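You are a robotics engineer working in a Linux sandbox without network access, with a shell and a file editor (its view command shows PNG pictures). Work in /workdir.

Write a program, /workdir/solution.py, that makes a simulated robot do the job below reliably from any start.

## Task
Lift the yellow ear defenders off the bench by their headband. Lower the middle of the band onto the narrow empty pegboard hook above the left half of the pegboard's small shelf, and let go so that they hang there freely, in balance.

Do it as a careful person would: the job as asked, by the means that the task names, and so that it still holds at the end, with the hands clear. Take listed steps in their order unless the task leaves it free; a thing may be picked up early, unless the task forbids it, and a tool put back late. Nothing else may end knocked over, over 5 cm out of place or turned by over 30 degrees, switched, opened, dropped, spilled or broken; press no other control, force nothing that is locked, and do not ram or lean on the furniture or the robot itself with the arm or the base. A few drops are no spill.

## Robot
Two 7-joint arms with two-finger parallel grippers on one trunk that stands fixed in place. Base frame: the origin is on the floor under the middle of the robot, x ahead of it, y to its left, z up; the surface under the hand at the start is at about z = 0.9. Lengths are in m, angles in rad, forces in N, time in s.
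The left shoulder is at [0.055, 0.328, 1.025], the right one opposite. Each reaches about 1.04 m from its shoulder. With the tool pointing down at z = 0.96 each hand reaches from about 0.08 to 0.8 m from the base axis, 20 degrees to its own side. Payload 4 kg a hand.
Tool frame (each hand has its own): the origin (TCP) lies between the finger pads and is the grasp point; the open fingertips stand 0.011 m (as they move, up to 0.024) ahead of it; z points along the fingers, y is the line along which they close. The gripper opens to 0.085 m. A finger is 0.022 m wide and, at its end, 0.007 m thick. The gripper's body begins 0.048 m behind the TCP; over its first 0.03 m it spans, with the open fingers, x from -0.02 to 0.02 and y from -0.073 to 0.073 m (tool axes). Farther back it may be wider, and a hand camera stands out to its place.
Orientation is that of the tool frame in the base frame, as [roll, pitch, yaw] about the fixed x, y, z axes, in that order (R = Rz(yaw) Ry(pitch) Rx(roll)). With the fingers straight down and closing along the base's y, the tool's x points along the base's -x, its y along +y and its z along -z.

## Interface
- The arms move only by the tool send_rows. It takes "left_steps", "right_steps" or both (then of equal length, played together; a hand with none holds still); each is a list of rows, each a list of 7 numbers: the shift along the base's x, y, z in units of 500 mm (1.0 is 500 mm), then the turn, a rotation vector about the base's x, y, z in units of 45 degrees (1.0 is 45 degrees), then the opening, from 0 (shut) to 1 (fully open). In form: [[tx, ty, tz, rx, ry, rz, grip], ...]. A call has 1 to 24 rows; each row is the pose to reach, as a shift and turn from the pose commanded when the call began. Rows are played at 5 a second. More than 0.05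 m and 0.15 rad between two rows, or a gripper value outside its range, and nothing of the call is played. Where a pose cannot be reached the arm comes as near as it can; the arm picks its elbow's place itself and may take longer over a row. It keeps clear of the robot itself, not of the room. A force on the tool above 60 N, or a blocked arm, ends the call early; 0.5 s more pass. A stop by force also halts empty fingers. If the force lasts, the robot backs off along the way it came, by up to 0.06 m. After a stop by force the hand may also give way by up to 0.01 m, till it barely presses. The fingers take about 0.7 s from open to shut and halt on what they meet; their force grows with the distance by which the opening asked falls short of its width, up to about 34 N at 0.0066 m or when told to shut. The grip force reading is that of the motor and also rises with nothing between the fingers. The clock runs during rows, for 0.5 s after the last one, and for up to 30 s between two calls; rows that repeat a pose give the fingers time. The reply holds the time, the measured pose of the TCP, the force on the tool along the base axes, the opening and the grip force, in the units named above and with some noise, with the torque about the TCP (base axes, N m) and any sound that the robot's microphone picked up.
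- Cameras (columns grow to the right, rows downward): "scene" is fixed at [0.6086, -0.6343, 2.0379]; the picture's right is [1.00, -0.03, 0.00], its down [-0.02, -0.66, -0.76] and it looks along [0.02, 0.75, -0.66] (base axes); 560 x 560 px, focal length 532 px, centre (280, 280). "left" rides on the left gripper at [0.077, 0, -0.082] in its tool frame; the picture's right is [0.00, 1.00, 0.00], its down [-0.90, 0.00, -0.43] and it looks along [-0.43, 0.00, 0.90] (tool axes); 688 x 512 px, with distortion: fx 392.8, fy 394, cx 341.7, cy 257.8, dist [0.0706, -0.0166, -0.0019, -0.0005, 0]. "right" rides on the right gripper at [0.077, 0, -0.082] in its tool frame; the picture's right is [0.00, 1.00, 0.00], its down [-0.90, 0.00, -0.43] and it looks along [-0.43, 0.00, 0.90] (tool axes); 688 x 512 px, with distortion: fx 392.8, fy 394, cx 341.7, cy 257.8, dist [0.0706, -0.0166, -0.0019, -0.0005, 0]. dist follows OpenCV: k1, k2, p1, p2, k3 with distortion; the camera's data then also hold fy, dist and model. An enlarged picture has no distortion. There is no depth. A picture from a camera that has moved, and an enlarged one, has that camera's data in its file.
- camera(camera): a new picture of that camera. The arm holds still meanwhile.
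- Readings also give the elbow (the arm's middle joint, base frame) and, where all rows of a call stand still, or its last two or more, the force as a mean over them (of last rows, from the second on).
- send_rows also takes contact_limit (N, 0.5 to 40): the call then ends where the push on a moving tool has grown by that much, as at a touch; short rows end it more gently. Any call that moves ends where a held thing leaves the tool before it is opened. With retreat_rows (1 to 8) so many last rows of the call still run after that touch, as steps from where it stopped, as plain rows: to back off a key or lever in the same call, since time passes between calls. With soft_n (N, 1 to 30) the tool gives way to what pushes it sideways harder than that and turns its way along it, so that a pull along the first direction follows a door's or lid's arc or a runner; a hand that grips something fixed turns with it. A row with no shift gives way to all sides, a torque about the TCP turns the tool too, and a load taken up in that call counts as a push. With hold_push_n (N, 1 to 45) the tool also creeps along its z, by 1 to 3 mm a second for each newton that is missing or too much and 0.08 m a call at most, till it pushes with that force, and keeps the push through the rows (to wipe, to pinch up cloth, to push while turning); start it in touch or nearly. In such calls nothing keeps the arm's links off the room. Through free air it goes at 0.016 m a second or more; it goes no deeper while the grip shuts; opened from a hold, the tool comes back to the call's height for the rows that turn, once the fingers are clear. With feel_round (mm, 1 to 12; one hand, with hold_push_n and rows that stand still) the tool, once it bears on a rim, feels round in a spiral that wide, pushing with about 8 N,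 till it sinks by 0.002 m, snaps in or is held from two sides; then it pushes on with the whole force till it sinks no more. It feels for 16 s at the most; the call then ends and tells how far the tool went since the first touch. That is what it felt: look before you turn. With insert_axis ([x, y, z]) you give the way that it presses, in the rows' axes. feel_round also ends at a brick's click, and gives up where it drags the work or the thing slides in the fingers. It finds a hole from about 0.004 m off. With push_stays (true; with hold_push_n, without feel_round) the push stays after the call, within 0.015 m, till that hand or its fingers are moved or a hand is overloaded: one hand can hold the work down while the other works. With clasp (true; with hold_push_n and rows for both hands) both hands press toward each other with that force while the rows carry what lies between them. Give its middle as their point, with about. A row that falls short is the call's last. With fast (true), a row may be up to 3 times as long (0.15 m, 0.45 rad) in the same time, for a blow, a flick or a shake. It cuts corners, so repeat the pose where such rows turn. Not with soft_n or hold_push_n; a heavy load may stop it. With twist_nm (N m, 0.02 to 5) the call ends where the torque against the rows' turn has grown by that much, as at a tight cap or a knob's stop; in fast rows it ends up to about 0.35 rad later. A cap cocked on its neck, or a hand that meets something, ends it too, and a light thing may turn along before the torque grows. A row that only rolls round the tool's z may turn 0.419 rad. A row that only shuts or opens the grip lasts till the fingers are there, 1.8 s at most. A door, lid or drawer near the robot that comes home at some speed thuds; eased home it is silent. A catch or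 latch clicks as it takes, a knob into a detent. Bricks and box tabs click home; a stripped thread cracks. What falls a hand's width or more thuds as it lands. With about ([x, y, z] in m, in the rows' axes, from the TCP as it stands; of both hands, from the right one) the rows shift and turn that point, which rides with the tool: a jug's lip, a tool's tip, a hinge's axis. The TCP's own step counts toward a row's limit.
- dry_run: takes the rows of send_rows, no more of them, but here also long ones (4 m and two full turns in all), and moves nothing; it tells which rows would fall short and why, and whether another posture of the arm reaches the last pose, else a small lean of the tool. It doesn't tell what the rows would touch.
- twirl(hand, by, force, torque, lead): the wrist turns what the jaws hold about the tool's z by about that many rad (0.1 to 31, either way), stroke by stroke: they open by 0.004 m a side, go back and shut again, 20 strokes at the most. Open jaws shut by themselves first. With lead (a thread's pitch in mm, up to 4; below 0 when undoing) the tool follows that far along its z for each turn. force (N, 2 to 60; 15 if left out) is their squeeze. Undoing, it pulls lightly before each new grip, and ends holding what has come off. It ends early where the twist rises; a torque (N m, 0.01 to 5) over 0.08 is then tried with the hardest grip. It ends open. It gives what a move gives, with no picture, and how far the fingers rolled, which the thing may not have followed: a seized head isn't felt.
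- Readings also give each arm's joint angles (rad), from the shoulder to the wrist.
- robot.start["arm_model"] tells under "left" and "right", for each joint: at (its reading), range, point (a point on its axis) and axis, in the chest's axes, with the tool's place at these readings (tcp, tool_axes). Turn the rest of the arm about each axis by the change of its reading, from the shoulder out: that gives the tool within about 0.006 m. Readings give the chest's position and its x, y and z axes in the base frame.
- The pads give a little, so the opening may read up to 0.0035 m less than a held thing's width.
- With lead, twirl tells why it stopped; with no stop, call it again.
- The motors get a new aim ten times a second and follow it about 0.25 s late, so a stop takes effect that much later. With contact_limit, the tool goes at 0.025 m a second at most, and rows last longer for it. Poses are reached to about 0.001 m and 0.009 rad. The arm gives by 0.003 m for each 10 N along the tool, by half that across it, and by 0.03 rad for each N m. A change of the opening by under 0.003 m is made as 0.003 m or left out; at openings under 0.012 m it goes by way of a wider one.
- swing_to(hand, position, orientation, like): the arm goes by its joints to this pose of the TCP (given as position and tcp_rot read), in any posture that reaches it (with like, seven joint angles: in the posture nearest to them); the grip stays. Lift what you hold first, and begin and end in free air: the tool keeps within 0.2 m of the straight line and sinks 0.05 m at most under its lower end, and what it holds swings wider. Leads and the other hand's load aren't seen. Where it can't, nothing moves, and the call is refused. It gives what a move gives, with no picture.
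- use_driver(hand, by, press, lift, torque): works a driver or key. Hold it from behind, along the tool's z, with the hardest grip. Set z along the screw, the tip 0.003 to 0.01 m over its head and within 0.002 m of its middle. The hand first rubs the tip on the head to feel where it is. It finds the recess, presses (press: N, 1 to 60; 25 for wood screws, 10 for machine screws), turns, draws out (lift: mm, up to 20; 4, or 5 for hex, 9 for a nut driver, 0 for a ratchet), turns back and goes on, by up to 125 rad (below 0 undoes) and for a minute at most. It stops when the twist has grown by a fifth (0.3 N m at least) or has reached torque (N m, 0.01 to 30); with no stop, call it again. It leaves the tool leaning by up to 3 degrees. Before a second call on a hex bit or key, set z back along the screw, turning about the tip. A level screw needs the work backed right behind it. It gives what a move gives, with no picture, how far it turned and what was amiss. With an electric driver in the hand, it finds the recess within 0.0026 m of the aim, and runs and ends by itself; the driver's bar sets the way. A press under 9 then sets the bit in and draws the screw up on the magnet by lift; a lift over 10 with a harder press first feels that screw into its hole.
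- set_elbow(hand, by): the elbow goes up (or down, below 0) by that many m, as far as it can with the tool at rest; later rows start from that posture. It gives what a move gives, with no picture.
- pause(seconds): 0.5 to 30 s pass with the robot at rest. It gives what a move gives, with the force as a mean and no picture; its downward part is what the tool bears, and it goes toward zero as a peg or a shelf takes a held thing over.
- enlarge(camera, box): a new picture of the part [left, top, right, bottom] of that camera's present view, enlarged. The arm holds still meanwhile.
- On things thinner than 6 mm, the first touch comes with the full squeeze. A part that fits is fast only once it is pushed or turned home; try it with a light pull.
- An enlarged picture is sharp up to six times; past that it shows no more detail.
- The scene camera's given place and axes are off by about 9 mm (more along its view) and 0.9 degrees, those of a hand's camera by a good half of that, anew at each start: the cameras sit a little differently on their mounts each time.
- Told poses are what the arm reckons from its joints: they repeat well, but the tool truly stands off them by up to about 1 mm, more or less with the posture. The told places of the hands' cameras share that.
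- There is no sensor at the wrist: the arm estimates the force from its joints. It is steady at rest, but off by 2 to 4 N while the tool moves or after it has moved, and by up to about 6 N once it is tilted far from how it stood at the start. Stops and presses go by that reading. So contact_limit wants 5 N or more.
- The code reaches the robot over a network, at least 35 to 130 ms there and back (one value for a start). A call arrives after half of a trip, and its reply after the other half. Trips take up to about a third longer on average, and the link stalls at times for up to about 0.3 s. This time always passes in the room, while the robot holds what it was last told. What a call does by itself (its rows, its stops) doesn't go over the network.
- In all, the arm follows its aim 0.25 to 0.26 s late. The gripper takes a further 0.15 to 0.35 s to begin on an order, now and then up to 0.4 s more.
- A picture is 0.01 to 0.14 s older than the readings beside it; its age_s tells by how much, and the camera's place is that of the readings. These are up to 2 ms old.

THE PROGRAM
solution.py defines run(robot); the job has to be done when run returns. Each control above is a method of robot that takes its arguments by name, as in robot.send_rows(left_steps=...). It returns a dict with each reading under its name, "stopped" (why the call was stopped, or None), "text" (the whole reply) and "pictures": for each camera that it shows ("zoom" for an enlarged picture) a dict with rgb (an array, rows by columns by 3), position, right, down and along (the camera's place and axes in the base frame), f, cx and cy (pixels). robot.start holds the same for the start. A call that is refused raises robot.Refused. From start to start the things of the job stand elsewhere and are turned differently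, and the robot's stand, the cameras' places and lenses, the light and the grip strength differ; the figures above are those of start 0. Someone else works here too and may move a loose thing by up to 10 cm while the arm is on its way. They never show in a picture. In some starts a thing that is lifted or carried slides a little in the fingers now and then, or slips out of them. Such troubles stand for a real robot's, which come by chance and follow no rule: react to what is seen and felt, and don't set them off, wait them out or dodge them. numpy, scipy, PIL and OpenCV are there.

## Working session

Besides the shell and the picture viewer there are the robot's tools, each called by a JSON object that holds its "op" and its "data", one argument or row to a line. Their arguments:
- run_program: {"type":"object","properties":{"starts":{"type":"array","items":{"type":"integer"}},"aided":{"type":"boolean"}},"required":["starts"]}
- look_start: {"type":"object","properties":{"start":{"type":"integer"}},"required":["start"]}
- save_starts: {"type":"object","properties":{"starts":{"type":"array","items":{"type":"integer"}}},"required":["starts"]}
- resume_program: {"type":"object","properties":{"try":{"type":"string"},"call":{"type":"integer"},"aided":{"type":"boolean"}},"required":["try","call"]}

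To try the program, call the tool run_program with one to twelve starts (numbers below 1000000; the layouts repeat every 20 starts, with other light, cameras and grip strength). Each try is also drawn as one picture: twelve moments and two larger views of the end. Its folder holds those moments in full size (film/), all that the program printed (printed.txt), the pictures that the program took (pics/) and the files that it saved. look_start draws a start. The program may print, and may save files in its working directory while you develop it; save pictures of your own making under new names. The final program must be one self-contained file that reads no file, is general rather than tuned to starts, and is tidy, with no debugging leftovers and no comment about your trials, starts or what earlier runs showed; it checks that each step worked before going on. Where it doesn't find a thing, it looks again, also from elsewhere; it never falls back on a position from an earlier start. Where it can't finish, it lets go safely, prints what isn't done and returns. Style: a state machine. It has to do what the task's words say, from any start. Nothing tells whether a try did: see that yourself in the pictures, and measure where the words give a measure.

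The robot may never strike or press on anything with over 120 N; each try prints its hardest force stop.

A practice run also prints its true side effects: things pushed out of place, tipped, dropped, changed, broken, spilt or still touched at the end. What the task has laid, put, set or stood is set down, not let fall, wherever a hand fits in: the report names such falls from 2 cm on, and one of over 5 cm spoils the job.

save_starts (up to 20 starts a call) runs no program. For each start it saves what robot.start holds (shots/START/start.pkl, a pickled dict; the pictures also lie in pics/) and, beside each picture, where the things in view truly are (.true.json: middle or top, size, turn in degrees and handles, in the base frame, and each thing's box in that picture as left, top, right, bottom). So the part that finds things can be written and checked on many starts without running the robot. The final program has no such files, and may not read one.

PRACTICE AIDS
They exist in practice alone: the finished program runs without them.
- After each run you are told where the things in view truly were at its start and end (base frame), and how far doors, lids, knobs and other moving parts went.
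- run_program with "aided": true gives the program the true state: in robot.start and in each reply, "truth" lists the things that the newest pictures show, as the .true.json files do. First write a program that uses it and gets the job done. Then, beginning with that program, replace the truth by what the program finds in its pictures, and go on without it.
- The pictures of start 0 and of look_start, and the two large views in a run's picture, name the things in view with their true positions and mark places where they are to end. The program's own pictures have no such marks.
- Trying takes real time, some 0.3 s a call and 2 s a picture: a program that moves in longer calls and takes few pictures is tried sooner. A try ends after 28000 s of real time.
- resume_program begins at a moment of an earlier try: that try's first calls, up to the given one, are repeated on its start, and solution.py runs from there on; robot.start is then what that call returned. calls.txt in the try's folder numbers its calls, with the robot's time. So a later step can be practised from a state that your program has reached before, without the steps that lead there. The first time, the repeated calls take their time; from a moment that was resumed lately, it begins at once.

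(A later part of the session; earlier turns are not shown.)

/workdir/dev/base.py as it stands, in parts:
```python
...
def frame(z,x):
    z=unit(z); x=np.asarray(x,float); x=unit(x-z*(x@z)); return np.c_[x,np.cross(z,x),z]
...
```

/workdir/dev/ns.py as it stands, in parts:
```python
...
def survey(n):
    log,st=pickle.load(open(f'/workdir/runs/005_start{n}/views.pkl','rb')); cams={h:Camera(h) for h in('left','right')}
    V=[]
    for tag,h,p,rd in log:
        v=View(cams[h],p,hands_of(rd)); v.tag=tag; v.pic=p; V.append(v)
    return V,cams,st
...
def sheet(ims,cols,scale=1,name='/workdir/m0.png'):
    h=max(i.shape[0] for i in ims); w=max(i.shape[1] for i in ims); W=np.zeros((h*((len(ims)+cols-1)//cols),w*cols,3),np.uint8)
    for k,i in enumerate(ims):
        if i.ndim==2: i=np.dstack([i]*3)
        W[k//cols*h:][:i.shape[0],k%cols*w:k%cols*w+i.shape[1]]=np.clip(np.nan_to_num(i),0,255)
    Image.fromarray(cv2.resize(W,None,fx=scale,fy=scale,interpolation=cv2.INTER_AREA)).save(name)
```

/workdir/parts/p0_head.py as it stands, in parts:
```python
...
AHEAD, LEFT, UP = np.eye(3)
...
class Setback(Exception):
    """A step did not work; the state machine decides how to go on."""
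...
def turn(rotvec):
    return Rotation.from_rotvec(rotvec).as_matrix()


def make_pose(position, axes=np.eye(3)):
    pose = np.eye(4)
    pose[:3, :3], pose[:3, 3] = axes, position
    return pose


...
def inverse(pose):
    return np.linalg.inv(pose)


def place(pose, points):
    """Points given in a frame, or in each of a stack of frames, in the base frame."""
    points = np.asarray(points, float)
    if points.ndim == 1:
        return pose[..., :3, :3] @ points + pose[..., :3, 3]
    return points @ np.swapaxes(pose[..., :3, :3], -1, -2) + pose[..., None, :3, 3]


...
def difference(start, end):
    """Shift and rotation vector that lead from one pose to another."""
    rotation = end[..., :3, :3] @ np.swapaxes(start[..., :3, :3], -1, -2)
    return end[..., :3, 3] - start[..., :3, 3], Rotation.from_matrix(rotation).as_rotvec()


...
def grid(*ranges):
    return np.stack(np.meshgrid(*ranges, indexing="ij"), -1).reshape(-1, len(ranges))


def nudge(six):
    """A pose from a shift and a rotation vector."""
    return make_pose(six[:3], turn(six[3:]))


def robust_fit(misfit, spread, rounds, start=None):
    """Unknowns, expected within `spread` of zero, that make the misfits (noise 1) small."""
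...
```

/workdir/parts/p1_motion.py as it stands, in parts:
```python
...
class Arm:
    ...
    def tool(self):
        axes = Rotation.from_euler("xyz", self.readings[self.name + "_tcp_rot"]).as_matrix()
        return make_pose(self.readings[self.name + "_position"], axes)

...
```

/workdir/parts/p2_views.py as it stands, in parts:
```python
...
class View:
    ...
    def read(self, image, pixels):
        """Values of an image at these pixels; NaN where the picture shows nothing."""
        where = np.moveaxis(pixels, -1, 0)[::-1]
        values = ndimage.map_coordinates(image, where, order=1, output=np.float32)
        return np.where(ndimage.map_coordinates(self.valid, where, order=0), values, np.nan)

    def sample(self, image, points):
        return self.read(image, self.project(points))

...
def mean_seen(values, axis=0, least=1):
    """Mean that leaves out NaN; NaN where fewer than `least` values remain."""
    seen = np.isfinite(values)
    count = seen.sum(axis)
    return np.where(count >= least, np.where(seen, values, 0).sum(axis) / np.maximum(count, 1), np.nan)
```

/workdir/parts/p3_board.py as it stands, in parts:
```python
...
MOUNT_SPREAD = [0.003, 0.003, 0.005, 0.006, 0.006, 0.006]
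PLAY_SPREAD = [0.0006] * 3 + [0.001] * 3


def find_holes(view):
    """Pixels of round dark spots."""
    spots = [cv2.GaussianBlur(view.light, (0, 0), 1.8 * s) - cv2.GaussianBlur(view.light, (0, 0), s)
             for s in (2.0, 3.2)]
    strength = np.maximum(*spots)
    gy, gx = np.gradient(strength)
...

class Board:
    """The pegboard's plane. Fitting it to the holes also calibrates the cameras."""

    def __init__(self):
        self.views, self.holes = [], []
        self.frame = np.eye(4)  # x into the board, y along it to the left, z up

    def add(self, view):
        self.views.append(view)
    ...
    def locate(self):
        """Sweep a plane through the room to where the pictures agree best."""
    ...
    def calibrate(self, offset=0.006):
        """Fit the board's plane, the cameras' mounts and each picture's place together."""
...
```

View /workdir/m0.png

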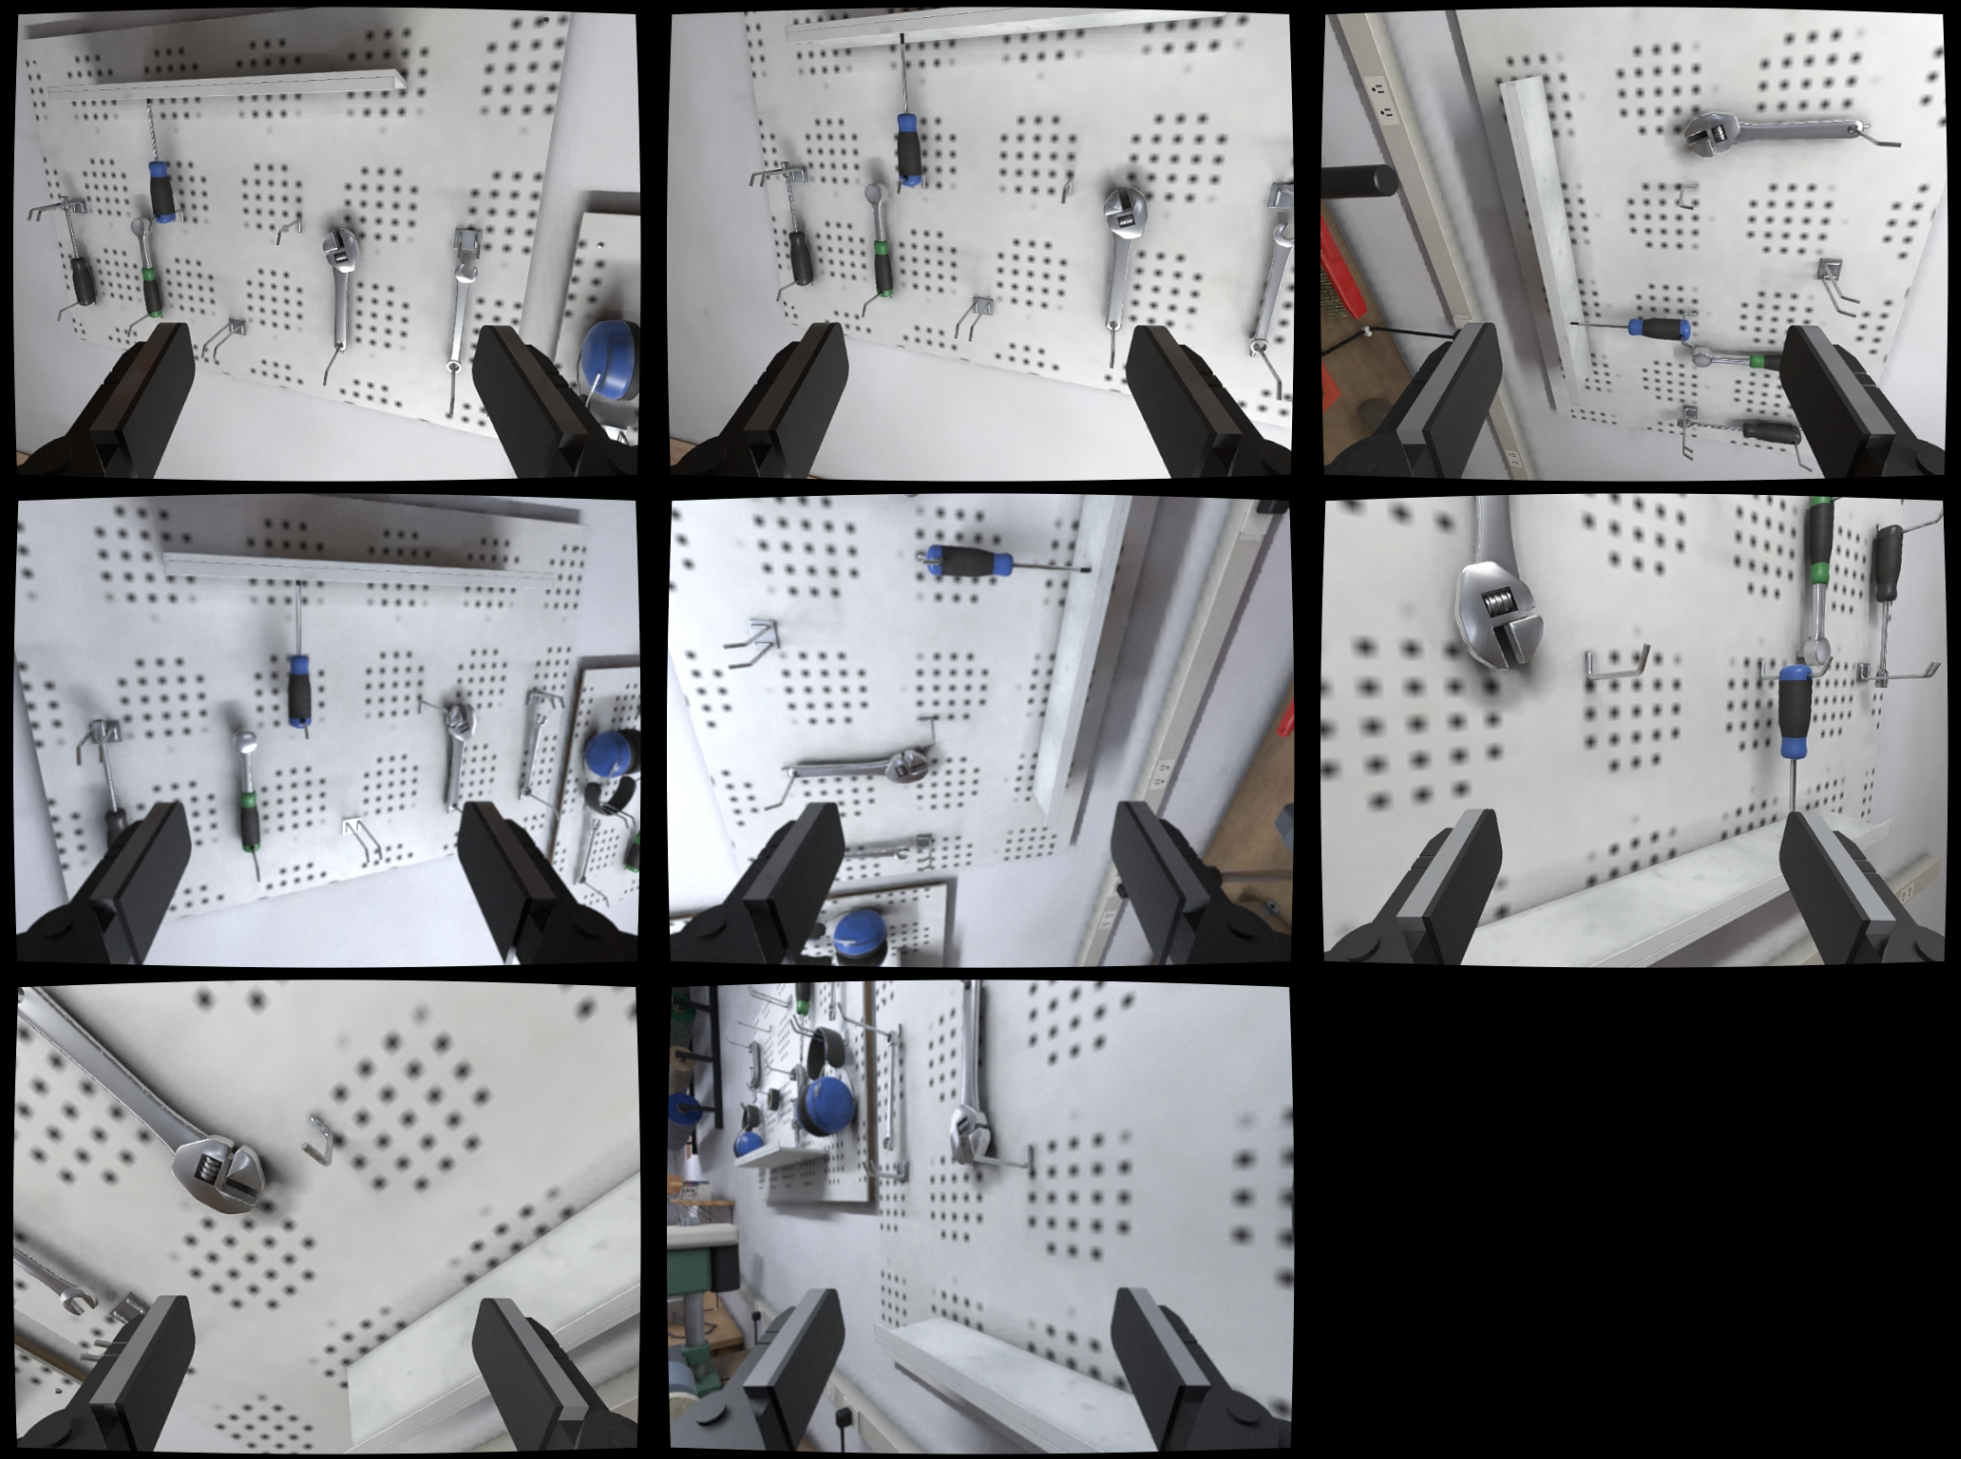

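```bash
cd /workdir/dev; cat >> ns.py <<'E'
def boarded(n,near=True):
    V,cams,st=survey(n); B=Board()
    for v in V:
        if v.tag=='far': B.add(v)
    B.locate()
    if near:
        for v in V:
            if v.tag=='near': B.add(v)
        B.calibrate()
    return B,V,st
E
cat > t8.py <<'E'
from ns import *
import warnings; warnings.simplefilter('ignore')
B,V,st=boarded(5)
zs=np.arange(1.92,1.28,-0.001); ys=np.arange(0.42,-0.42,-0.001)
P=grid([0],zs,ys)[:,[0,2,1]].reshape(len(zs),len(ys),3)
R=np.array([v.sample(v.light,place(B.frame,P)) for v in B.views])
def blur(a,s):
    ok=np.isfinite(a); return cv2.GaussianBlur(np.where(ok,a,0).astype(np.float32),(0,0),s)/np.maximum(cv2.GaussianBlur(ok.astype(np.float32),(0,0),s),1e-3)
R=np.array([r-np.nanmedian(r) for r in R])
T=np.nanmedian(R[:5],0)
D=R-T
D=np.array([d-blur(np.clip(d,np.nanmedian(d)-.25,np.nanmedian(d)+.25),25) for d in D])
sheet([200+T*150]+[128+d*400 for d in D],3,0.75)
E
python t8.py
```

```text
(no output)
```

View /workdir/m0.png

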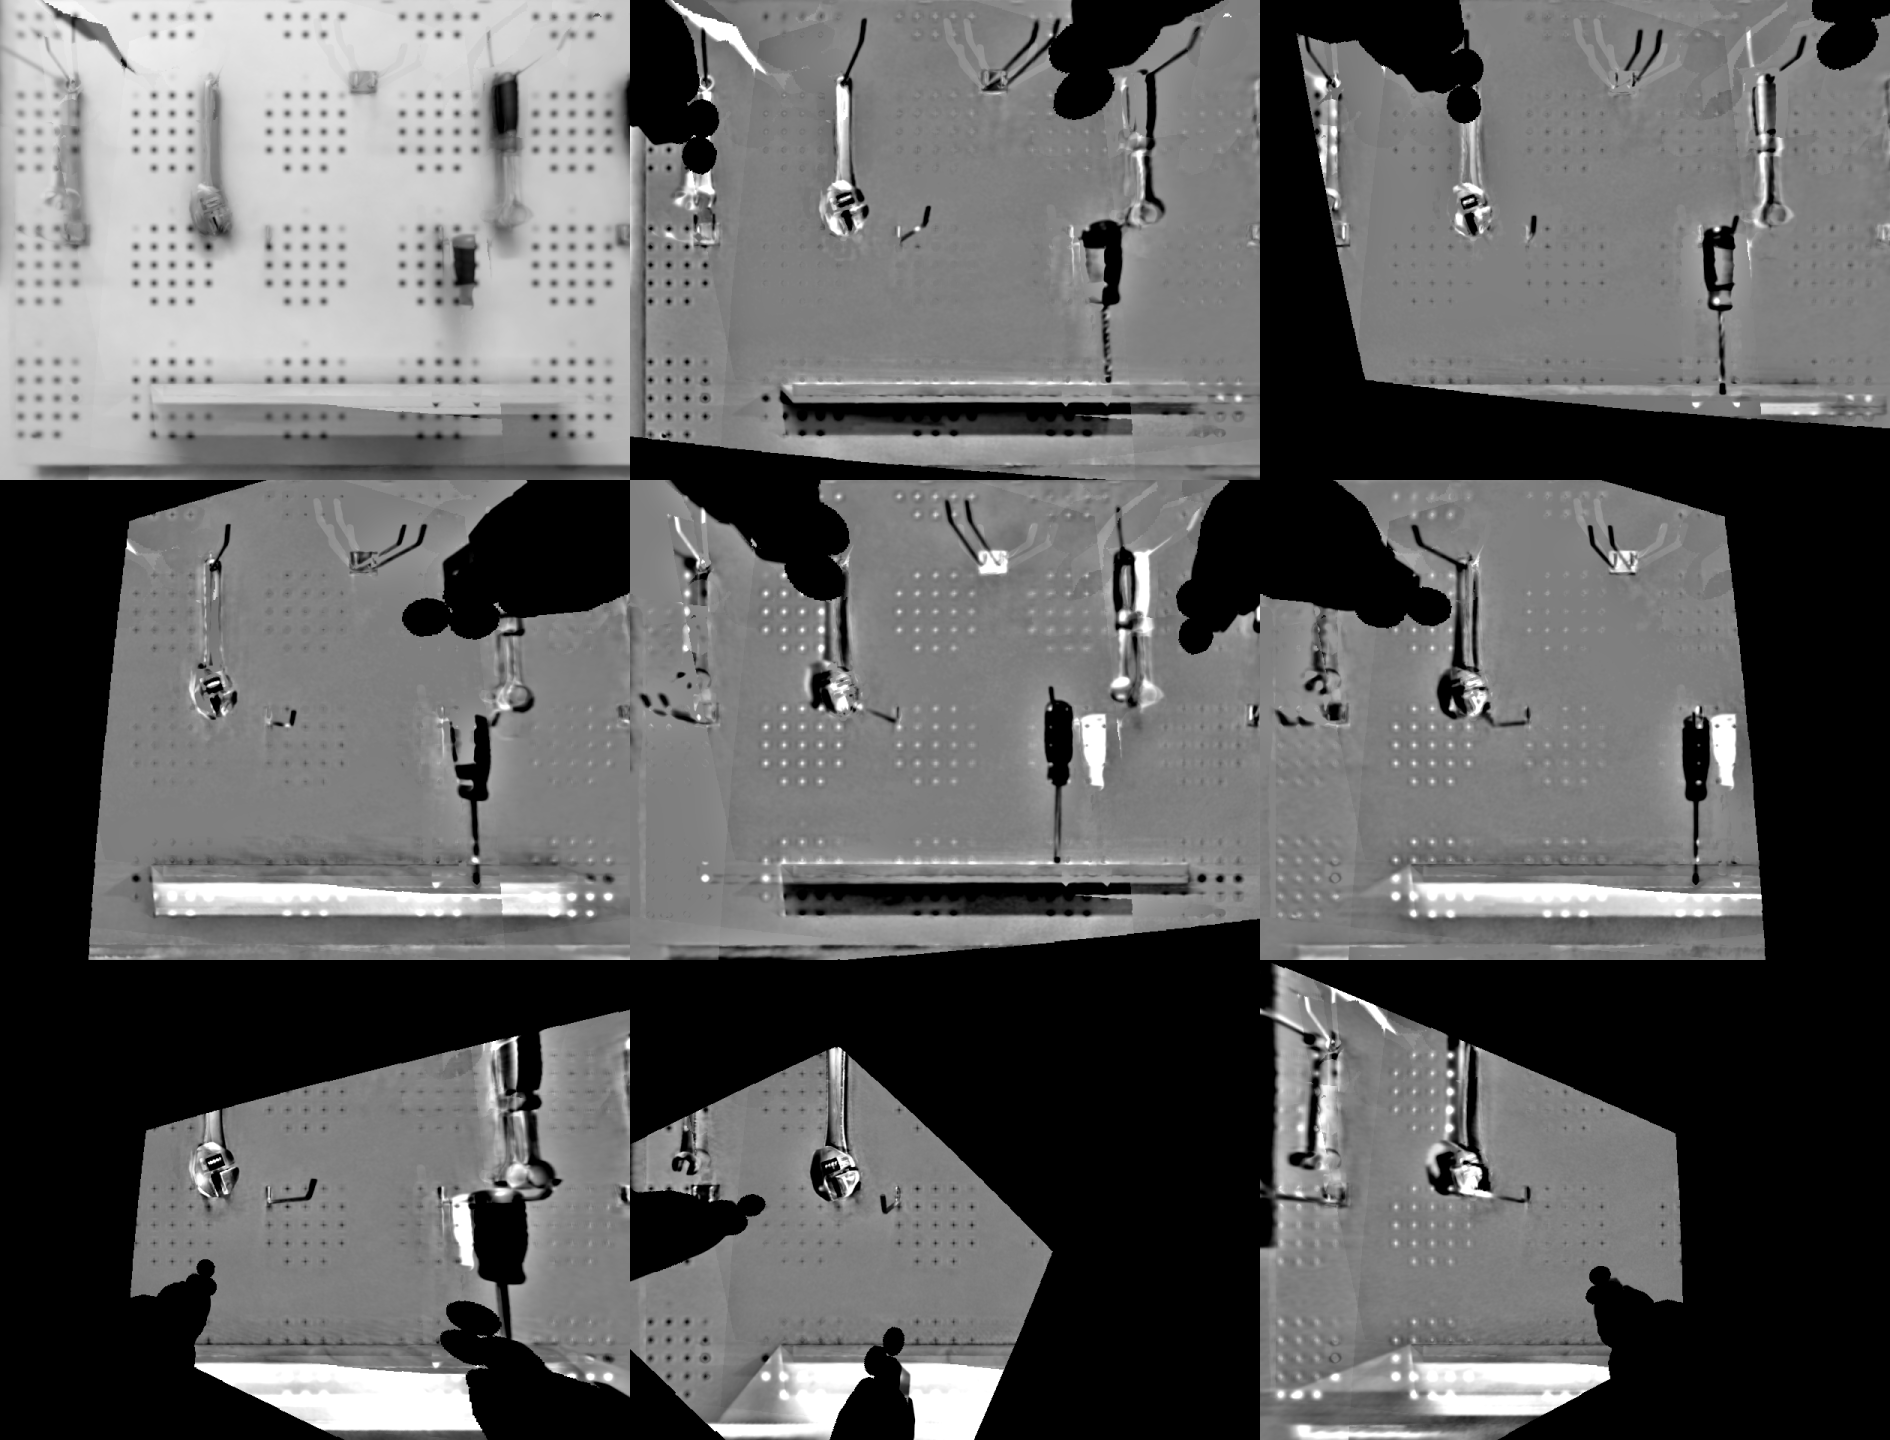

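```bash
cd /workdir/dev; cat > t8.py <<'E'
from ns import *
import warnings; warnings.simplefilter('ignore')
ims=[]
for n in (1,5,6,10,15,16):
    B,V,st=boarded(n)
    y0=0.114 if n in(6,15) else 0.064
    zs=np.arange(1.64,1.57,-0.00025); xs=np.arange(-0.1,0.01,0.00025)
    best=None
    def stack(y,views):
        P=grid(zs,xs,[y])[:,[1,2,0]].reshape(len(zs),len(xs),3)
        R=np.array([v.sample(v.light,place(B.frame,P)) for v in views]); return R-np.nanmedian(R,axis=(1,2),keepdims=True)
    yb=y0-B.frame[1,0]*0
    sc=[(np.nanmean(np.clip(-np.nanmax(stack(y,[B.views[k] for k in(0,2,4,5)]),0),0,.2)),y) for y in np.arange(y0-0.006,y0+0.006,0.0005)]
    y=max(sc)[1]; print(n,y,place(B.frame,[-0.05,y,1.6]))
    R=stack(y,B.views); 
    for im in (R[5],np.nanmedian(R,0)):
        im=np.dstack([np.clip(np.nan_to_num(200+im*300),0,255)]*3)
        im[::40,:,0]=255; im[:,::40,0]=255; ims.append(im)
sheet(ims,4,1)
E
python t8.py
```

```text
1 0.0625 [0.8274 0.0625 1.6   ]
5 0.0625 [0.8279 0.0625 1.6   ]
6 0.112 [0.8287 0.112  1.6   ]
10 0.067 [0.8278 0.0668 1.6   ]
15 0.112 [0.8299 0.112  1.6   ]
16 0.0635 [0.8283 0.0635 1.6   ]
```

View /workdir/m0.png

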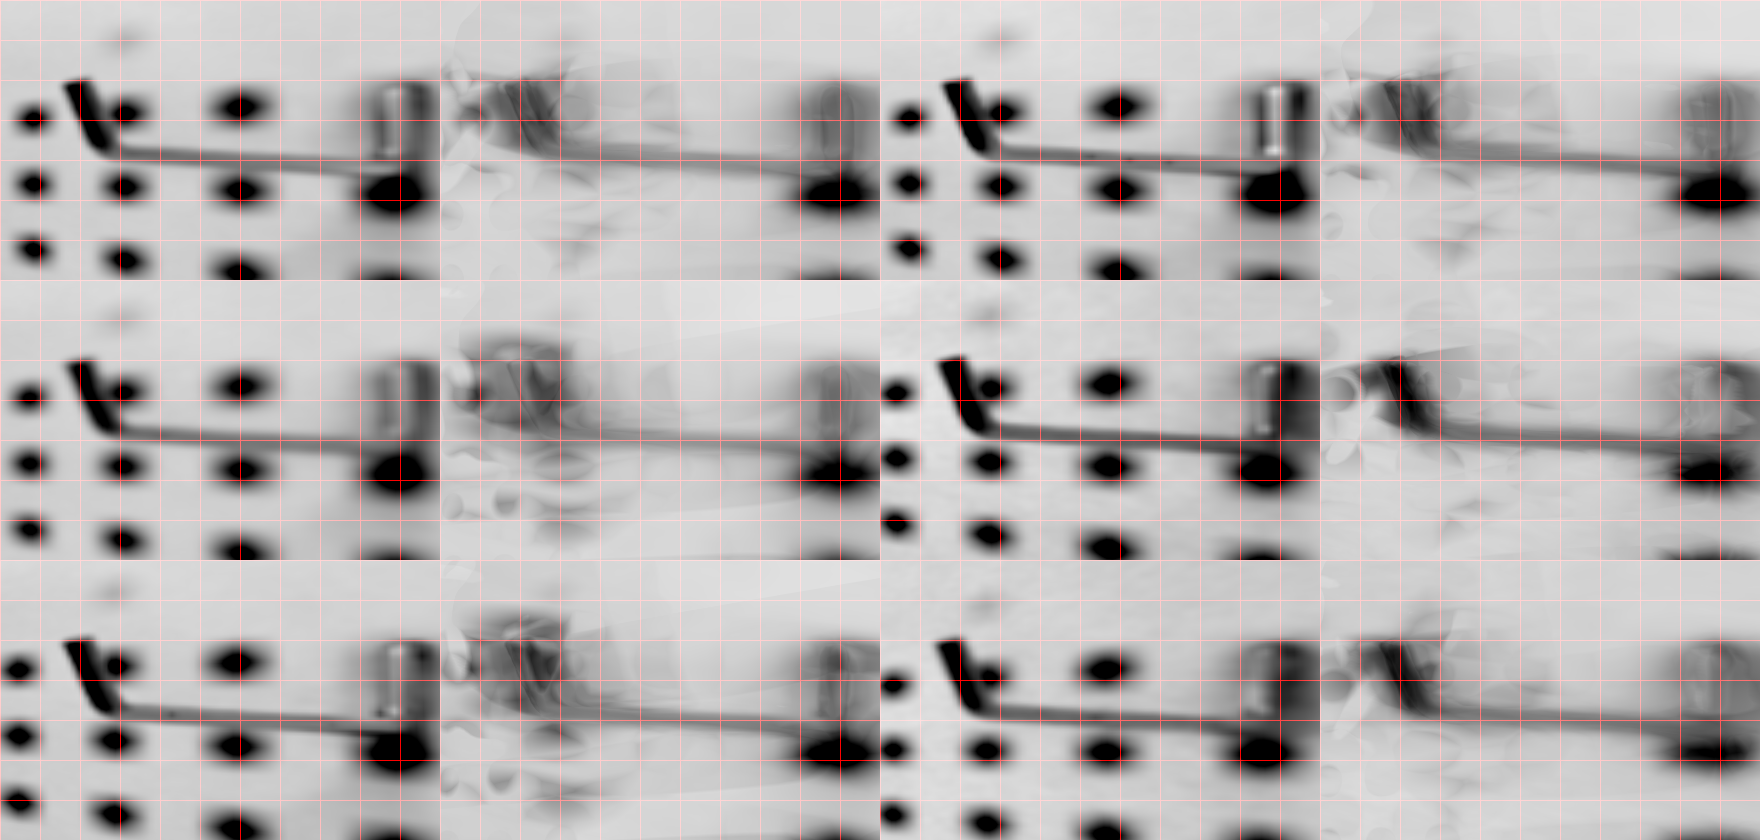

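```bash
cd /workdir; python - <<'E'
p=open('parts/p3_board.py').read()
a=p.index("class Board:")
p=p[:a]+'''def common_holes(first, second, offset, tolerance):
    """Index pairs of holes that two sets share, allowing for one common offset."""
    pairs = cKDTree(first).sparse_distance_matrix(cKDTree(second), offset + tolerance, output_type="ndarray")
    if len(pairs):
        gaps = first[pairs["i"]] - second[pairs["j"]]
        votes = cKDTree(gaps).query_ball_point(gaps, tolerance, return_length=True)
        pairs = pairs[np.linalg.norm(gaps - gaps[votes.argmax()], axis=1) < tolerance]
    return pairs["i"], pairs["j"]


class Board:
    """The pegboard's plane. Fitting it to the holes also calibrates the cameras."""

    def __init__(self):
        self.views, self.holes = [], []
        self.frame = np.eye(4)  # x into the board, y along it to the left, z up
        self.chart = np.empty((0, 2))  # y and z of the holes that several pictures show

    def add(self, view):
        self.views.append(view)
        self.holes.append(find_holes(view))

    def _on_board(self, view, pixels):
        eye, rays = place(inverse(self.frame), view.eye), view.rays(pixels) @ self.frame[:3, :3]
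        return (eye - eye[0] * rays / np.maximum(rays[:, :1], 0.05))[:, 1:]

    def _spots(self):
        return [self._on_board(view, holes) for view, holes in zip(self.views, self.holes)]

    def _matches(self, offset, tolerance):
        spots = self._spots()
        matches = [(i, j, *common_holes(spots[i], spots[j], offset, tolerance))
                   for i, j in itertools.combinations(range(len(spots)), 2)]
        return [match for match in matches if len(match[2]) >= 12]

    def locate(self):
        """Sweep a plane through the room to where the pictures agree best."""
        def shared(distance):
            self.frame = make_pose(distance * AHEAD)
            return sum(len(match[2]) for match in self._matches(0.012, 0.003))

        distances = np.arange(0.65, 1.15, 0.006)
        counts = ndimage.uniform_filter1d([float(shared(d)) for d in distances], 3)
        if shared(distances[counts.argmax()]) < 150:
            raise Setback("the pegboard was not found")
        self.calibrate(0.02)

    def calibrate(self, offset=0.008):
        """Fit the board's plane, the cameras' mounts and each picture's place together."""
        cameras = list(dict.fromkeys(view.camera for view in self.views))
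        spread = np.concatenate([[1.0, 0.05], np.tile(MOUNT_SPREAD, len(cameras)),
                                 np.tile(PLAY_SPREAD, len(self.views))])

        def misfit(x):
            self.frame = make_pose(x[0] * AHEAD, turn(x[1] * UP))
            nudges = [nudge(six) for six in x[2:].reshape(-1, 6)]
            for camera, mount in zip(cameras, nudges):
                camera.mount = mount
            for view, play in zip(self.views, nudges[len(cameras):]):
                view.play = play
            spots = self._spots()
            noise = [HOLE_NOISE * (x[0] - view.eye[0]) for view in self.views]
            return np.concatenate([(spots[i][a] - spots[j][b]).ravel() / (noise[i] + noise[j])
                                   for i, j, a, b in matches])

        poses = [camera.mount for camera in cameras] + [view.play for view in self.views]
        x = np.concatenate([[self.frame[0, 3], self.frame[1, 0]]]
                           + [np.concatenate(difference(np.eye(4), pose)) for pose in poses])
        for window, tolerance in ((offset, 0.004), (0.002, 0.002)):
            matches = self._matches(window, tolerance)
            if not matches:
                raise Setback("the pictures of the pegboard share no holes")
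            x = robust_fit(misfit, spread, 3, x)
            errors = np.abs(misfit(x))
        if len(errors) < 300 or np.median(errors) > 1.5:
            raise Setback("the pictures of the pegboard do not agree")
        spots = self._spots()
        self.chart = np.vstack([(spots[i][a] + spots[j][b]) / 2 for i, j, a, b in matches])
        for camera in cameras:
            self._balance(camera)

    def _balance(self, camera):
        """Take the board between its holes for white."""
        between = place(self.frame, np.insert(self.chart + 0.012, 0, 0, axis=1))
        tints = [[view.sample(channel, between) for channel in np.moveaxis(view.raw_tint, 2, 0)]
                 for view in self.views if view.camera is camera]
        camera.cast = np.nanmedian(np.hstack(tints), axis=1)

    def register(self, view):
        """Correct a later picture's place by the charted holes that it shows."""
        holes = find_holes(view)
        chart = self.chart[np.unique(np.round(self.chart / 0.004), axis=0, return_index=True)[1]]
        seen, charted = common_holes(self._on_board(view, holes), chart, 0.006, 0.003)
        noise = 2 * HOLE_NOISE * (self.frame[0, 3] - view.eye[0])

        def misfit(six):
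            view.play = nudge(six)
            return (self._on_board(view, holes[seen]) - chart[charted]).ravel() / noise

        if len(set(seen)) >= 12:
            view.play = nudge(robust_fit(misfit, 2 * np.array(PLAY_SPREAD), 3))


class Relief:
    """What stands off the board: its pictures, less the pattern that they share."""

    STEP = 0.001

    def __init__(self, board):
        self.frame = board.frame
        ahead = board.chart[np.abs(board.chart[:, 0]) < 0.45]
        self.low, self.high = np.percentile(ahead, [0.2, 99.8], axis=0)
        self.ys, self.zs = (np.arange(low, high, self.STEP) for low, high in zip(self.low, self.high))
        points = place(self.frame, grid([0], self.ys, self.zs)).reshape(len(self.ys), -1, 3)
        flat = np.array([view.sample(view.light, points) for view in board.views])
        flat -= np.nanmedian(flat, axis=(1, 2), keepdims=True)
        rest = flat - np.ma.median(np.ma.masked_invalid(flat), axis=0).filled(np.nan)
        self.maps = np.array([r - blur_seen(np.clip(r, -0.25, 0.25), 25) for r in rest])
        self.eyes = [place(inverse(self.frame), view.eye) for view in board.views]

    def _behind(self, maps, points):
        """Each map's values where its camera sees these points (board axes)."""
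        values = []
        for image, eye in zip(maps, self.eyes):
            spots = eye[1:] + (points[..., 1:] - eye[1:]) * eye[0] / (eye[0] - points[..., :1])
            where = np.moveaxis((spots - self.low) / self.STEP, -1, 0)
            values.append(ndimage.map_coordinates(image, where, order=1, cval=np.nan))
        return np.array(values)

    def shelf(self):
        """Right end, left end and height of the highest long ledge."""
        unlike = np.nan_to_num(mean_seen(np.abs(self.maps), least=2))
        ledges = ndimage.binary_opening(
            cv2.blur(unlike, (5, 25))[::4, ::4] > 0.03, np.ones((60, 2)))
        labels, count = ndimage.label(ledges)
        if not count:
            raise Setback("the pegboard's shelf was not found")
        along, height = max(ndimage.find_objects(labels), key=lambda box: box[1].stop)
        return self.ys[4 * along.start], self.ys[4 * along.stop - 4], self.zs[4 * height.stop - 4]

    def _wire_score(self, seats):
        """How fully a hook's wire, darker than the board, shows at these seats."""
        darker = np.clip(-self.maps / 0.15, 0, 1)
        return np.nan_to_num(mean_seen(self._behind(darker, seats[:, None] + HOOK_WIRE), least=2)).mean(1)

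    def _clutter(self, seat):
        """Largest filled share of the room beside and under a hook: a twin wire, or a tool."""
        marks = [blur_seen(np.clip(np.abs(image) / 0.15, 0, 1), 1.5) for image in self.maps]
        beside = [HOOK_WIRE + side * LEFT for side in np.arange(-0.04, 0.041, 0.002) if abs(side) > 0.012]
        under = [np.linspace([x, y, -0.015], [x, y, -0.08], len(HOOK_WIRE))
                 for x, y in grid(np.arange(-0.03, 0.045, 0.005), [-0.006, 0, 0.006])]
        filled = np.ma.masked_invalid(self._behind(marks, seat + np.array(beside + under)))
        return np.ma.median(filled, axis=0).filled(0).mean(1).max()

    def hook(self):
        """Seat of the empty one-wire hook above the shelf's left half, and the shelf's height."""
        right, left, height = self.shelf()
        seats = grid([-SEAT_DEPTH], np.arange((right + left) / 2, left, 0.002),
                     np.arange(height + 0.08, self.high[1], 0.002))
        scores = self._wire_score(seats)
        found = []
        while scores.max(initial=0) > 0.3:
            seat, score = seats[scores.argmax()], scores.max()
            scores[np.linalg.norm(seats - seat, axis=1) < 0.015] = 0
            found.append((score - self._clutter(seat), seat))
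            print(seat, score, score-found[-1][0])
        merit, seat = max(found, key=lambda pair: pair[0], default=(0, None))
        if merit < 0.15:
            raise Setback("no narrow empty hook was found above the shelf's left half")
        nearby = seat + grid([0], *[np.arange(-0.004, 0.0041, 0.00025)] * 2)
        weights = np.exp(self._wire_score(nearby) / 0.02)
        return make_pose(place(self.frame, weights @ nearby / weights.sum()), self.frame[:3, :3]), height


'''
p=p.replace('''PLAY_SPREAD = [0.0006] * 3 + [0.001] * 3
''','''PLAY_SPREAD = [0.0006] * 3 + [0.001] * 3
HOLE_NOISE = 0.0004

# A hook's seat is the top of its wire where the band is to rest, this far off the board.
SEAT_DEPTH = 0.05
HOOK_WIRE = np.vstack([np.linspace([0.036, 0, -0.004], [-0.022, 0, -0.001], 10),
                       np.linspace([-0.026, 0, 0.003], [-0.030, 0, 0.014], 4)])
''')
open('parts/p3_board.py','w').write(p)
p=open('parts/p2_views.py').read()
p=p.rstrip()+'''


def blur_seen(image, sigma):
    """Gaussian blur that leaves NaN out, and in place."""
    seen = np.isfinite(image)
    total, weight = (cv2.GaussianBlur(part.astype(np.float32), (0, 0), sigma)
                     for part in (np.where(seen, image, 0), seen))
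    return np.where(seen, total / np.maximum(weight, 1e-6), np.nan)


'''
open('parts/p2_views.py','w').write(p)
E
cd dev; cat > t8.py <<'E'
from ns import *
ims=[]
for n in (1,5,6,10,15,16):
  for near in (0,1):
    B,V,st=boarded(n,near); t=time.time(); R=Relief(B); print(n,near,np.round(R.shelf(),3),R.low,R.high)
    H,h=R.hook(); print('  ->',H[:3,3],round(time.time()-t,1))
    ims.append(cv2.blur(np.nan_to_num(mean_seen(np.abs(R.maps), least=2)),(5,25)).T[::-1,::-1]*128/.03)
sheet(ims,4,.5)
E
python t8.py
```

```text
1 0 [-0.339  0.245  1.417] [-0.391   1.3368] [0.393  1.8984]
[-0.05    0.139   1.8048] 0.9200875163078308 0.974628746509552
[-0.05    0.063   1.6028] 0.6781349216188702 0.26753848791122437
[-0.05    0.143   1.6328] 0.5811562504087178 0.6704951524734497
[-0.05    0.137   1.6188] 0.5475116082600185 0.625871479511261
[-0.05    0.133   1.8188] 0.5130664720421746 0.9476829171180725
[-0.05    0.135   1.6468] 0.5123836930309023 0.6788262724876404
[-0.05   -0.047   1.8108] 0.5112515228135247 0.7067309021949768
[-0.05    0.145   1.7908] 0.4881536665239504 0.9736705422401428
[-0.05    0.117   1.6288] 0.44760501384735113 0.7298993468284607
[-0.05    0.149   1.6548] 0.4325739894594465 0.5909358263015747
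[-0.05    0.115   1.6128] 0.4126696177891323 0.659818172454834
[-0.05    0.121   1.6528] 0.354766457421439 0.7062488794326782
[-0.05    0.157   1.6408] 0.3288267833845956 0.6711141467094421
[-0.05    0.145   1.7448] 0.32784183738487105 0.9158372282981873
[-0.05    0.153   1.8128] 0.32659903026762466 0.7978472113609314
  -> [0.8279 0.0636 1.6024] 1.0
1 1 [-0.347  0.249  1.413] [-0.3908  1.3371] [0.3928 1.8981]
[-0.05    0.1392  1.8051] 0.9132559313660575 0.87054443359375
[-0.05    0.0652  1.6011] 0.7007430068084172 0.2841176390647888
[-0.05    0.1472  1.6411] 0.5876403621264866 0.6147202253341675
[-0.05    0.1392  1.6271] 0.5288698715823037 0.625819981098175
[-0.05    0.1332  1.6471] 0.5145573619353984 0.6556434631347656
[-0.05   -0.0468  1.8111] 0.5099576609475273 0.6929458379745483
[-0.05    0.1332  1.8191] 0.5064803835536752 0.8974742889404297
[-0.05    0.1452  1.7911] 0.4344423948831501 0.819585382938385
[-0.05    0.1192  1.6271] 0.42356251712356296 0.6927319765090942
[-0.05    0.1352  1.6111] 0.40397691300937105 0.49738654494285583
[-0.05    0.1492  1.6571] 0.3943293233002935 0.574478030204773
[-0.05    0.1532  1.8131] 0.3644307497001829 0.6731284856796265
[-0.05    0.1172  1.6471] 0.31576163694262505 0.6556434631347656
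  -> [0.8274 0.0644 1.6021] 1.7
5 0 [-0.34   0.244  1.416] [-0.3924  1.3363] [0.3942 1.8996]
[-0.05    0.1396  1.8043] 0.9292239220369429 0.870759904384613
[-0.05    0.0636  1.6023] 0.6903929369790214 0.20957636833190918
[-0.05    0.1436  1.6343] 0.5910531580448151 0.6901154518127441
[-0.05    0.1336  1.8183] 0.5776556496109281 0.8681733012199402
[-0.05    0.1376  1.6203] 0.5387815969330924 0.5204681158065796
[-0.05   -0.0484  1.8103] 0.5359664985111783 0.7571316957473755
[-0.05    0.1376  1.6483] 0.4843902347609402 0.6138994097709656
[-0.05    0.1456  1.7903] 0.4745761240344672 0.8481351733207703
[-0.05    0.2256  1.8263] 0.42286561358542674 0.32805290818214417
[-0.05    0.2016  1.8083] 0.41617262335050675 0.4152210056781769
[-0.05    0.1256  1.6323] 0.3849524323429381 0.7040950059890747
[-0.05    0.2396  1.8363] 0.36928485688709084 0.3136720657348633
[-0.05    0.1516  1.6543] 0.36702507904597687 0.554021954536438
[-0.05    0.1536  1.7663] 0.3641765814806734 0.6750494241714478
[-0.05    0.1896  1.7983] 0.361818196163291 0.2904745042324066
[-0.05    0.1196  1.6483] 0.3598023014409201 0.6827086210250854
[-0.05    0.2176  1.8103] 0.35543604606673834 0.3331794738769531
[-0.05    0.1516  1.8143] 0.34245115660485764 0.8761048913002014
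[-0.05    0.1136  1.6143] 0.3086804245199476 0.7013763189315796
[-0.05    0.1576  1.6403] 0.3000749221869877 0.6815417408943176
  -> [0.8275 0.0629 1.6029] 1.0
5 1 [-0.331  0.249  1.413] [-0.3912  1.3406] [0.3931 1.8984]
[-0.05    0.1388  1.8046] 0.9195913048017593 0.8548861145973206
[-0.05    0.0648  1.6026] 0.7006559755120959 0.33332735300064087
[-0.05    0.1468  1.6426] 0.5589408193315778 0.6175888180732727
[-0.05    0.1408  1.6266] 0.5492179244756699 0.6171761155128479
[-0.05    0.1328  1.8186] 0.5258934288507416 0.8725070953369141
[-0.05    0.1448  1.7906] 0.4735207886922927 0.8049179315567017
[-0.05    0.1328  1.6486] 0.46969364264181684 0.6294723153114319
[-0.05    0.1348  1.6126] 0.4294353223272732 0.49434682726860046
[-0.05    0.1248  1.6306] 0.3765058528099741 0.695659339427948
[-0.05    0.2048  1.8146] 0.37235183829352964 0.20948119461536407
[-0.05    0.1968  1.8006] 0.3638208863281069 0.18622004985809326
[-0.05    0.2288  1.8266] 0.35917324991453264 0.23924608528614044
[-0.05    0.1528  1.8126] 0.35461212765602834 0.7526136636734009
[-0.05    0.1548  1.7626] 0.3392134913731189 0.6073605418205261
[-0.05    0.2488  1.8486] 0.33774842747620176 0.2946781516075134
[-0.05    0.1448  1.6586] 0.3219265804759094 0.6169165372848511
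[-0.05    0.2188  1.8086] 0.3079455260364782 0.22884322702884674
[-0.05    0.1508  1.6126] 0.3016887041074889 0.5772722959518433
  -> [0.8279 0.0641 1.6021] 1.7
6 0 [-0.307  0.297  1.416] [-0.4471  1.3359] [0.4433 1.8985]
[-0.05    0.1889  1.8059] 0.7892373715128217 0.8848311305046082
[-0.05   -0.0031  1.8039] 0.6676085795675004 0.7062231302261353
[-0.05    0.1869  1.6199] 0.6495597933019911 0.5361335873603821
[-0.05    0.1909  1.7899] 0.6391641642366137 0.8977718353271484
[-0.05    0.1129  1.6019] 0.5931060791015624 0.24956151843070984
[-0.05    0.1849  1.8219] 0.5918999931641988 0.882396399974823
[-0.05    0.1889  1.6359] 0.568833633831569 0.5952972769737244
[-0.05    0.1809  1.6499] 0.4807695022651128 0.6626387238502502
[-0.05    0.1709  1.6319] 0.43092628227812896 0.7170950174331665
[-0.05    0.1909  1.7739] 0.4064373587568601 0.9140143394470215
[-0.05    0.0069  1.8159] 0.39949210286140435 0.49833914637565613
[-0.05    0.1949  1.6559] 0.3895529150962829 0.5703818798065186
[-0.05    0.1749  1.7779] 0.3688347687323888 0.7077459692955017
[-0.05    0.2009  1.8159] 0.36314879428772695 0.887735903263092
[-0.05    0.2029  1.6419] 0.3579580873250961 0.7107660174369812
[-0.05    0.2109  1.8339] 0.35387175902724266 0.4798107147216797
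[-0.05    0.1829  1.8379] 0.3346257153011503 0.74880450963974
[-0.05    0.1609  1.7679] 0.314407949646314 0.6686367392539978
[-0.05    0.1949  1.7159] 0.3061091305954116 0.889106273651123
[-0.05    0.2209  1.8459] 0.3032826270375933 0.42732885479927063
  -> [0.8312 0.1132 1.6024] 1.2
6 1 [-0.314  0.302  1.414] [-0.4462  1.3381] [0.4432 1.8984]
[-0.05    0.1898  1.8041] 0.8314343776021685 0.8712685704231262
[-0.05   -0.0022  1.8041] 0.6736302614212036 0.679524838924408
[-0.05    0.1138  1.6021] 0.6415905846016747 0.32264241576194763
[-0.05    0.1858  1.8201] 0.6111171791950862 0.8814273476600647
[-0.05    0.1918  1.7881] 0.5999735792477926 0.8619887232780457
[-0.05    0.1898  1.6261] 0.565962162400995 0.562214195728302
[-0.05    0.1918  1.6441] 0.5416598288076264 0.6018914580345154
[-0.05    0.1718  1.6321] 0.3989046471459525 0.7181598544120789
[-0.05    0.1778  1.6501] 0.3951712092384696 0.6228095293045044
[-0.05    0.1798  1.6141] 0.3942133369190352 0.5186605453491211
[-0.05    0.0078  1.8161] 0.3835510713713509 0.49556994438171387
[-0.05    0.2018  1.8141] 0.36866567532221467 0.8395466208457947
[-0.05    0.1738  1.7841] 0.36815889463538204 0.7547672986984253
[-0.05    0.2118  1.8341] 0.35696231360946384 0.5570230484008789
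[-0.05    0.1978  1.7721] 0.35521284384386875 0.8805871605873108
[-0.05    0.1958  1.6121] 0.35450972696500166 0.5223270654678345
[-0.05    0.1918  1.6601] 0.34811629115470816 0.615777313709259
[-0.05    0.1838  1.8361] 0.3347398667108445 0.7644609212875366
[-0.05    0.1618  1.7641] 0.311794714447187 0.4746830463409424
[-0.05    0.2058  1.6381] 0.3102885585810457 0.6677354574203491
[-0.05    0.2218  1.8461] 0.3079469658079601 0.4300770163536072
  -> [0.8287 0.1139 1.6022] 1.8
10 0 [-0.337  0.255  1.413] [-0.389   1.3372] [0.3971 1.8997]
[-0.05    0.143   1.8052] 0.9324721211478825 0.7852973341941833
[-0.05    0.067   1.6032] 0.8194067818777903 0.18230417370796204
[-0.05    0.143   1.6272] 0.5983992985316685 0.7207053303718567
[-0.05    0.137   1.8192] 0.5405040643776634 0.6364647746086121
[-0.05    0.141   1.6472] 0.5273343604324119 0.6046270728111267
[-0.05    0.149   1.7912] 0.5240741272767385 0.7309402823448181
[-0.05    0.155   1.6552] 0.4350785153252738 0.6557391285896301
[-0.05    0.151   1.7752] 0.3955549892215502 0.7696012258529663
[-0.05   -0.041   1.8172] 0.3820432833262852 0.514931321144104
[-0.05    0.135   1.6132] 0.3661873715264457 0.7935291528701782
[-0.05    0.123   1.6392] 0.3515460184642247 0.7268228530883789
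[-0.05    0.157   1.8152] 0.3344848411423819 0.8386330008506775
[-0.05    0.157   1.7612] 0.3335097274255185 0.7493983507156372
[-0.05    0.153   1.6152] 0.3056590386799404 0.6653459668159485
[-0.05    0.153   1.6712] 0.3029982532773699 0.7235807180404663
[-0.05    0.117   1.6152] 0.3014521821801152 0.787994921207428
[-0.05    0.153   1.7452] 0.3007215139766535 0.6905006170272827
  -> [0.8261 0.0663 1.603 ] 1.3
10 1 [-0.348  0.232  1.41 ] [-0.3878  1.338 ] [0.3963 1.8989]
[-0.05    0.1422  1.806 ] 0.9024379409494854 0.7443791031837463
[-0.05    0.0662  1.602 ] 0.8475459789743229 0.24392452836036682
[-0.05   -0.0478  1.806 ] 0.6726245829037257 0.7726449966430664
[-0.05    0.1482  1.792 ] 0.569505920012792 0.6943543553352356
[-0.05    0.1422  1.628 ] 0.565426449386441 0.6522765159606934
[-0.05    0.1442  1.646 ] 0.5441386182697452 0.5743116140365601
[-0.05    0.1382  1.822 ] 0.4548329098338616 0.773836076259613
[-0.05   -0.0578  1.824 ] 0.438583505153656 0.319694846868515
[-0.05    0.1542  1.778 ] 0.4183335476333187 0.6210317015647888
[-0.05   -0.0578  1.794 ] 0.38763325044087 0.3956722319126129
[-0.05    0.1282  1.634 ] 0.38571434604878335 0.7799743413925171
[-0.05    0.1522  1.666 ] 0.3737880891683151 0.6723905801773071
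[-0.05    0.1362  1.614 ] 0.3649493796484811 0.6540636420249939
[-0.05   -0.0398  1.82  ] 0.352384775025504 0.5799447298049927
[-0.05    0.1562  1.812 ] 0.3443168054024378 0.8981224298477173
[-0.05    0.1162  1.646 ] 0.3363218100703492 0.6858335733413696
[-0.05    0.1562  1.762 ] 0.32745135660682406 0.689238429069519
[-0.05    0.1582  1.652 ] 0.32438457924492503 0.6308652758598328
[-0.05    0.1382  1.66  ] 0.3176155313849449 0.5979247689247131
[-0.05    0.1102  1.626 ] 0.30998244395061414 0.7932291030883789
  -> [0.8278 0.0667 1.603 ] 1.4
15 0 [-0.447 -0.171  1.741] [-0.4466  1.3365] [0.4424 1.8983]
[-0.05   -0.1906  1.8205] 0.47432293157492367 0.838376522064209Traceback (most recent call last):
  File "/workdir/dev/t8.py", line 6, in <module>
    H,h=R.hook(); print('  ->',H[:3,3],round(time.time()-t,1))
        ~~~~~~^^
  File "/workdir/parts/p3_board.py", line 197, in hook
    raise Setback("no narrow empty hook was found above the shelf's left half")
ns.Setback: no narrow empty hook was found above the shelf's left half
```

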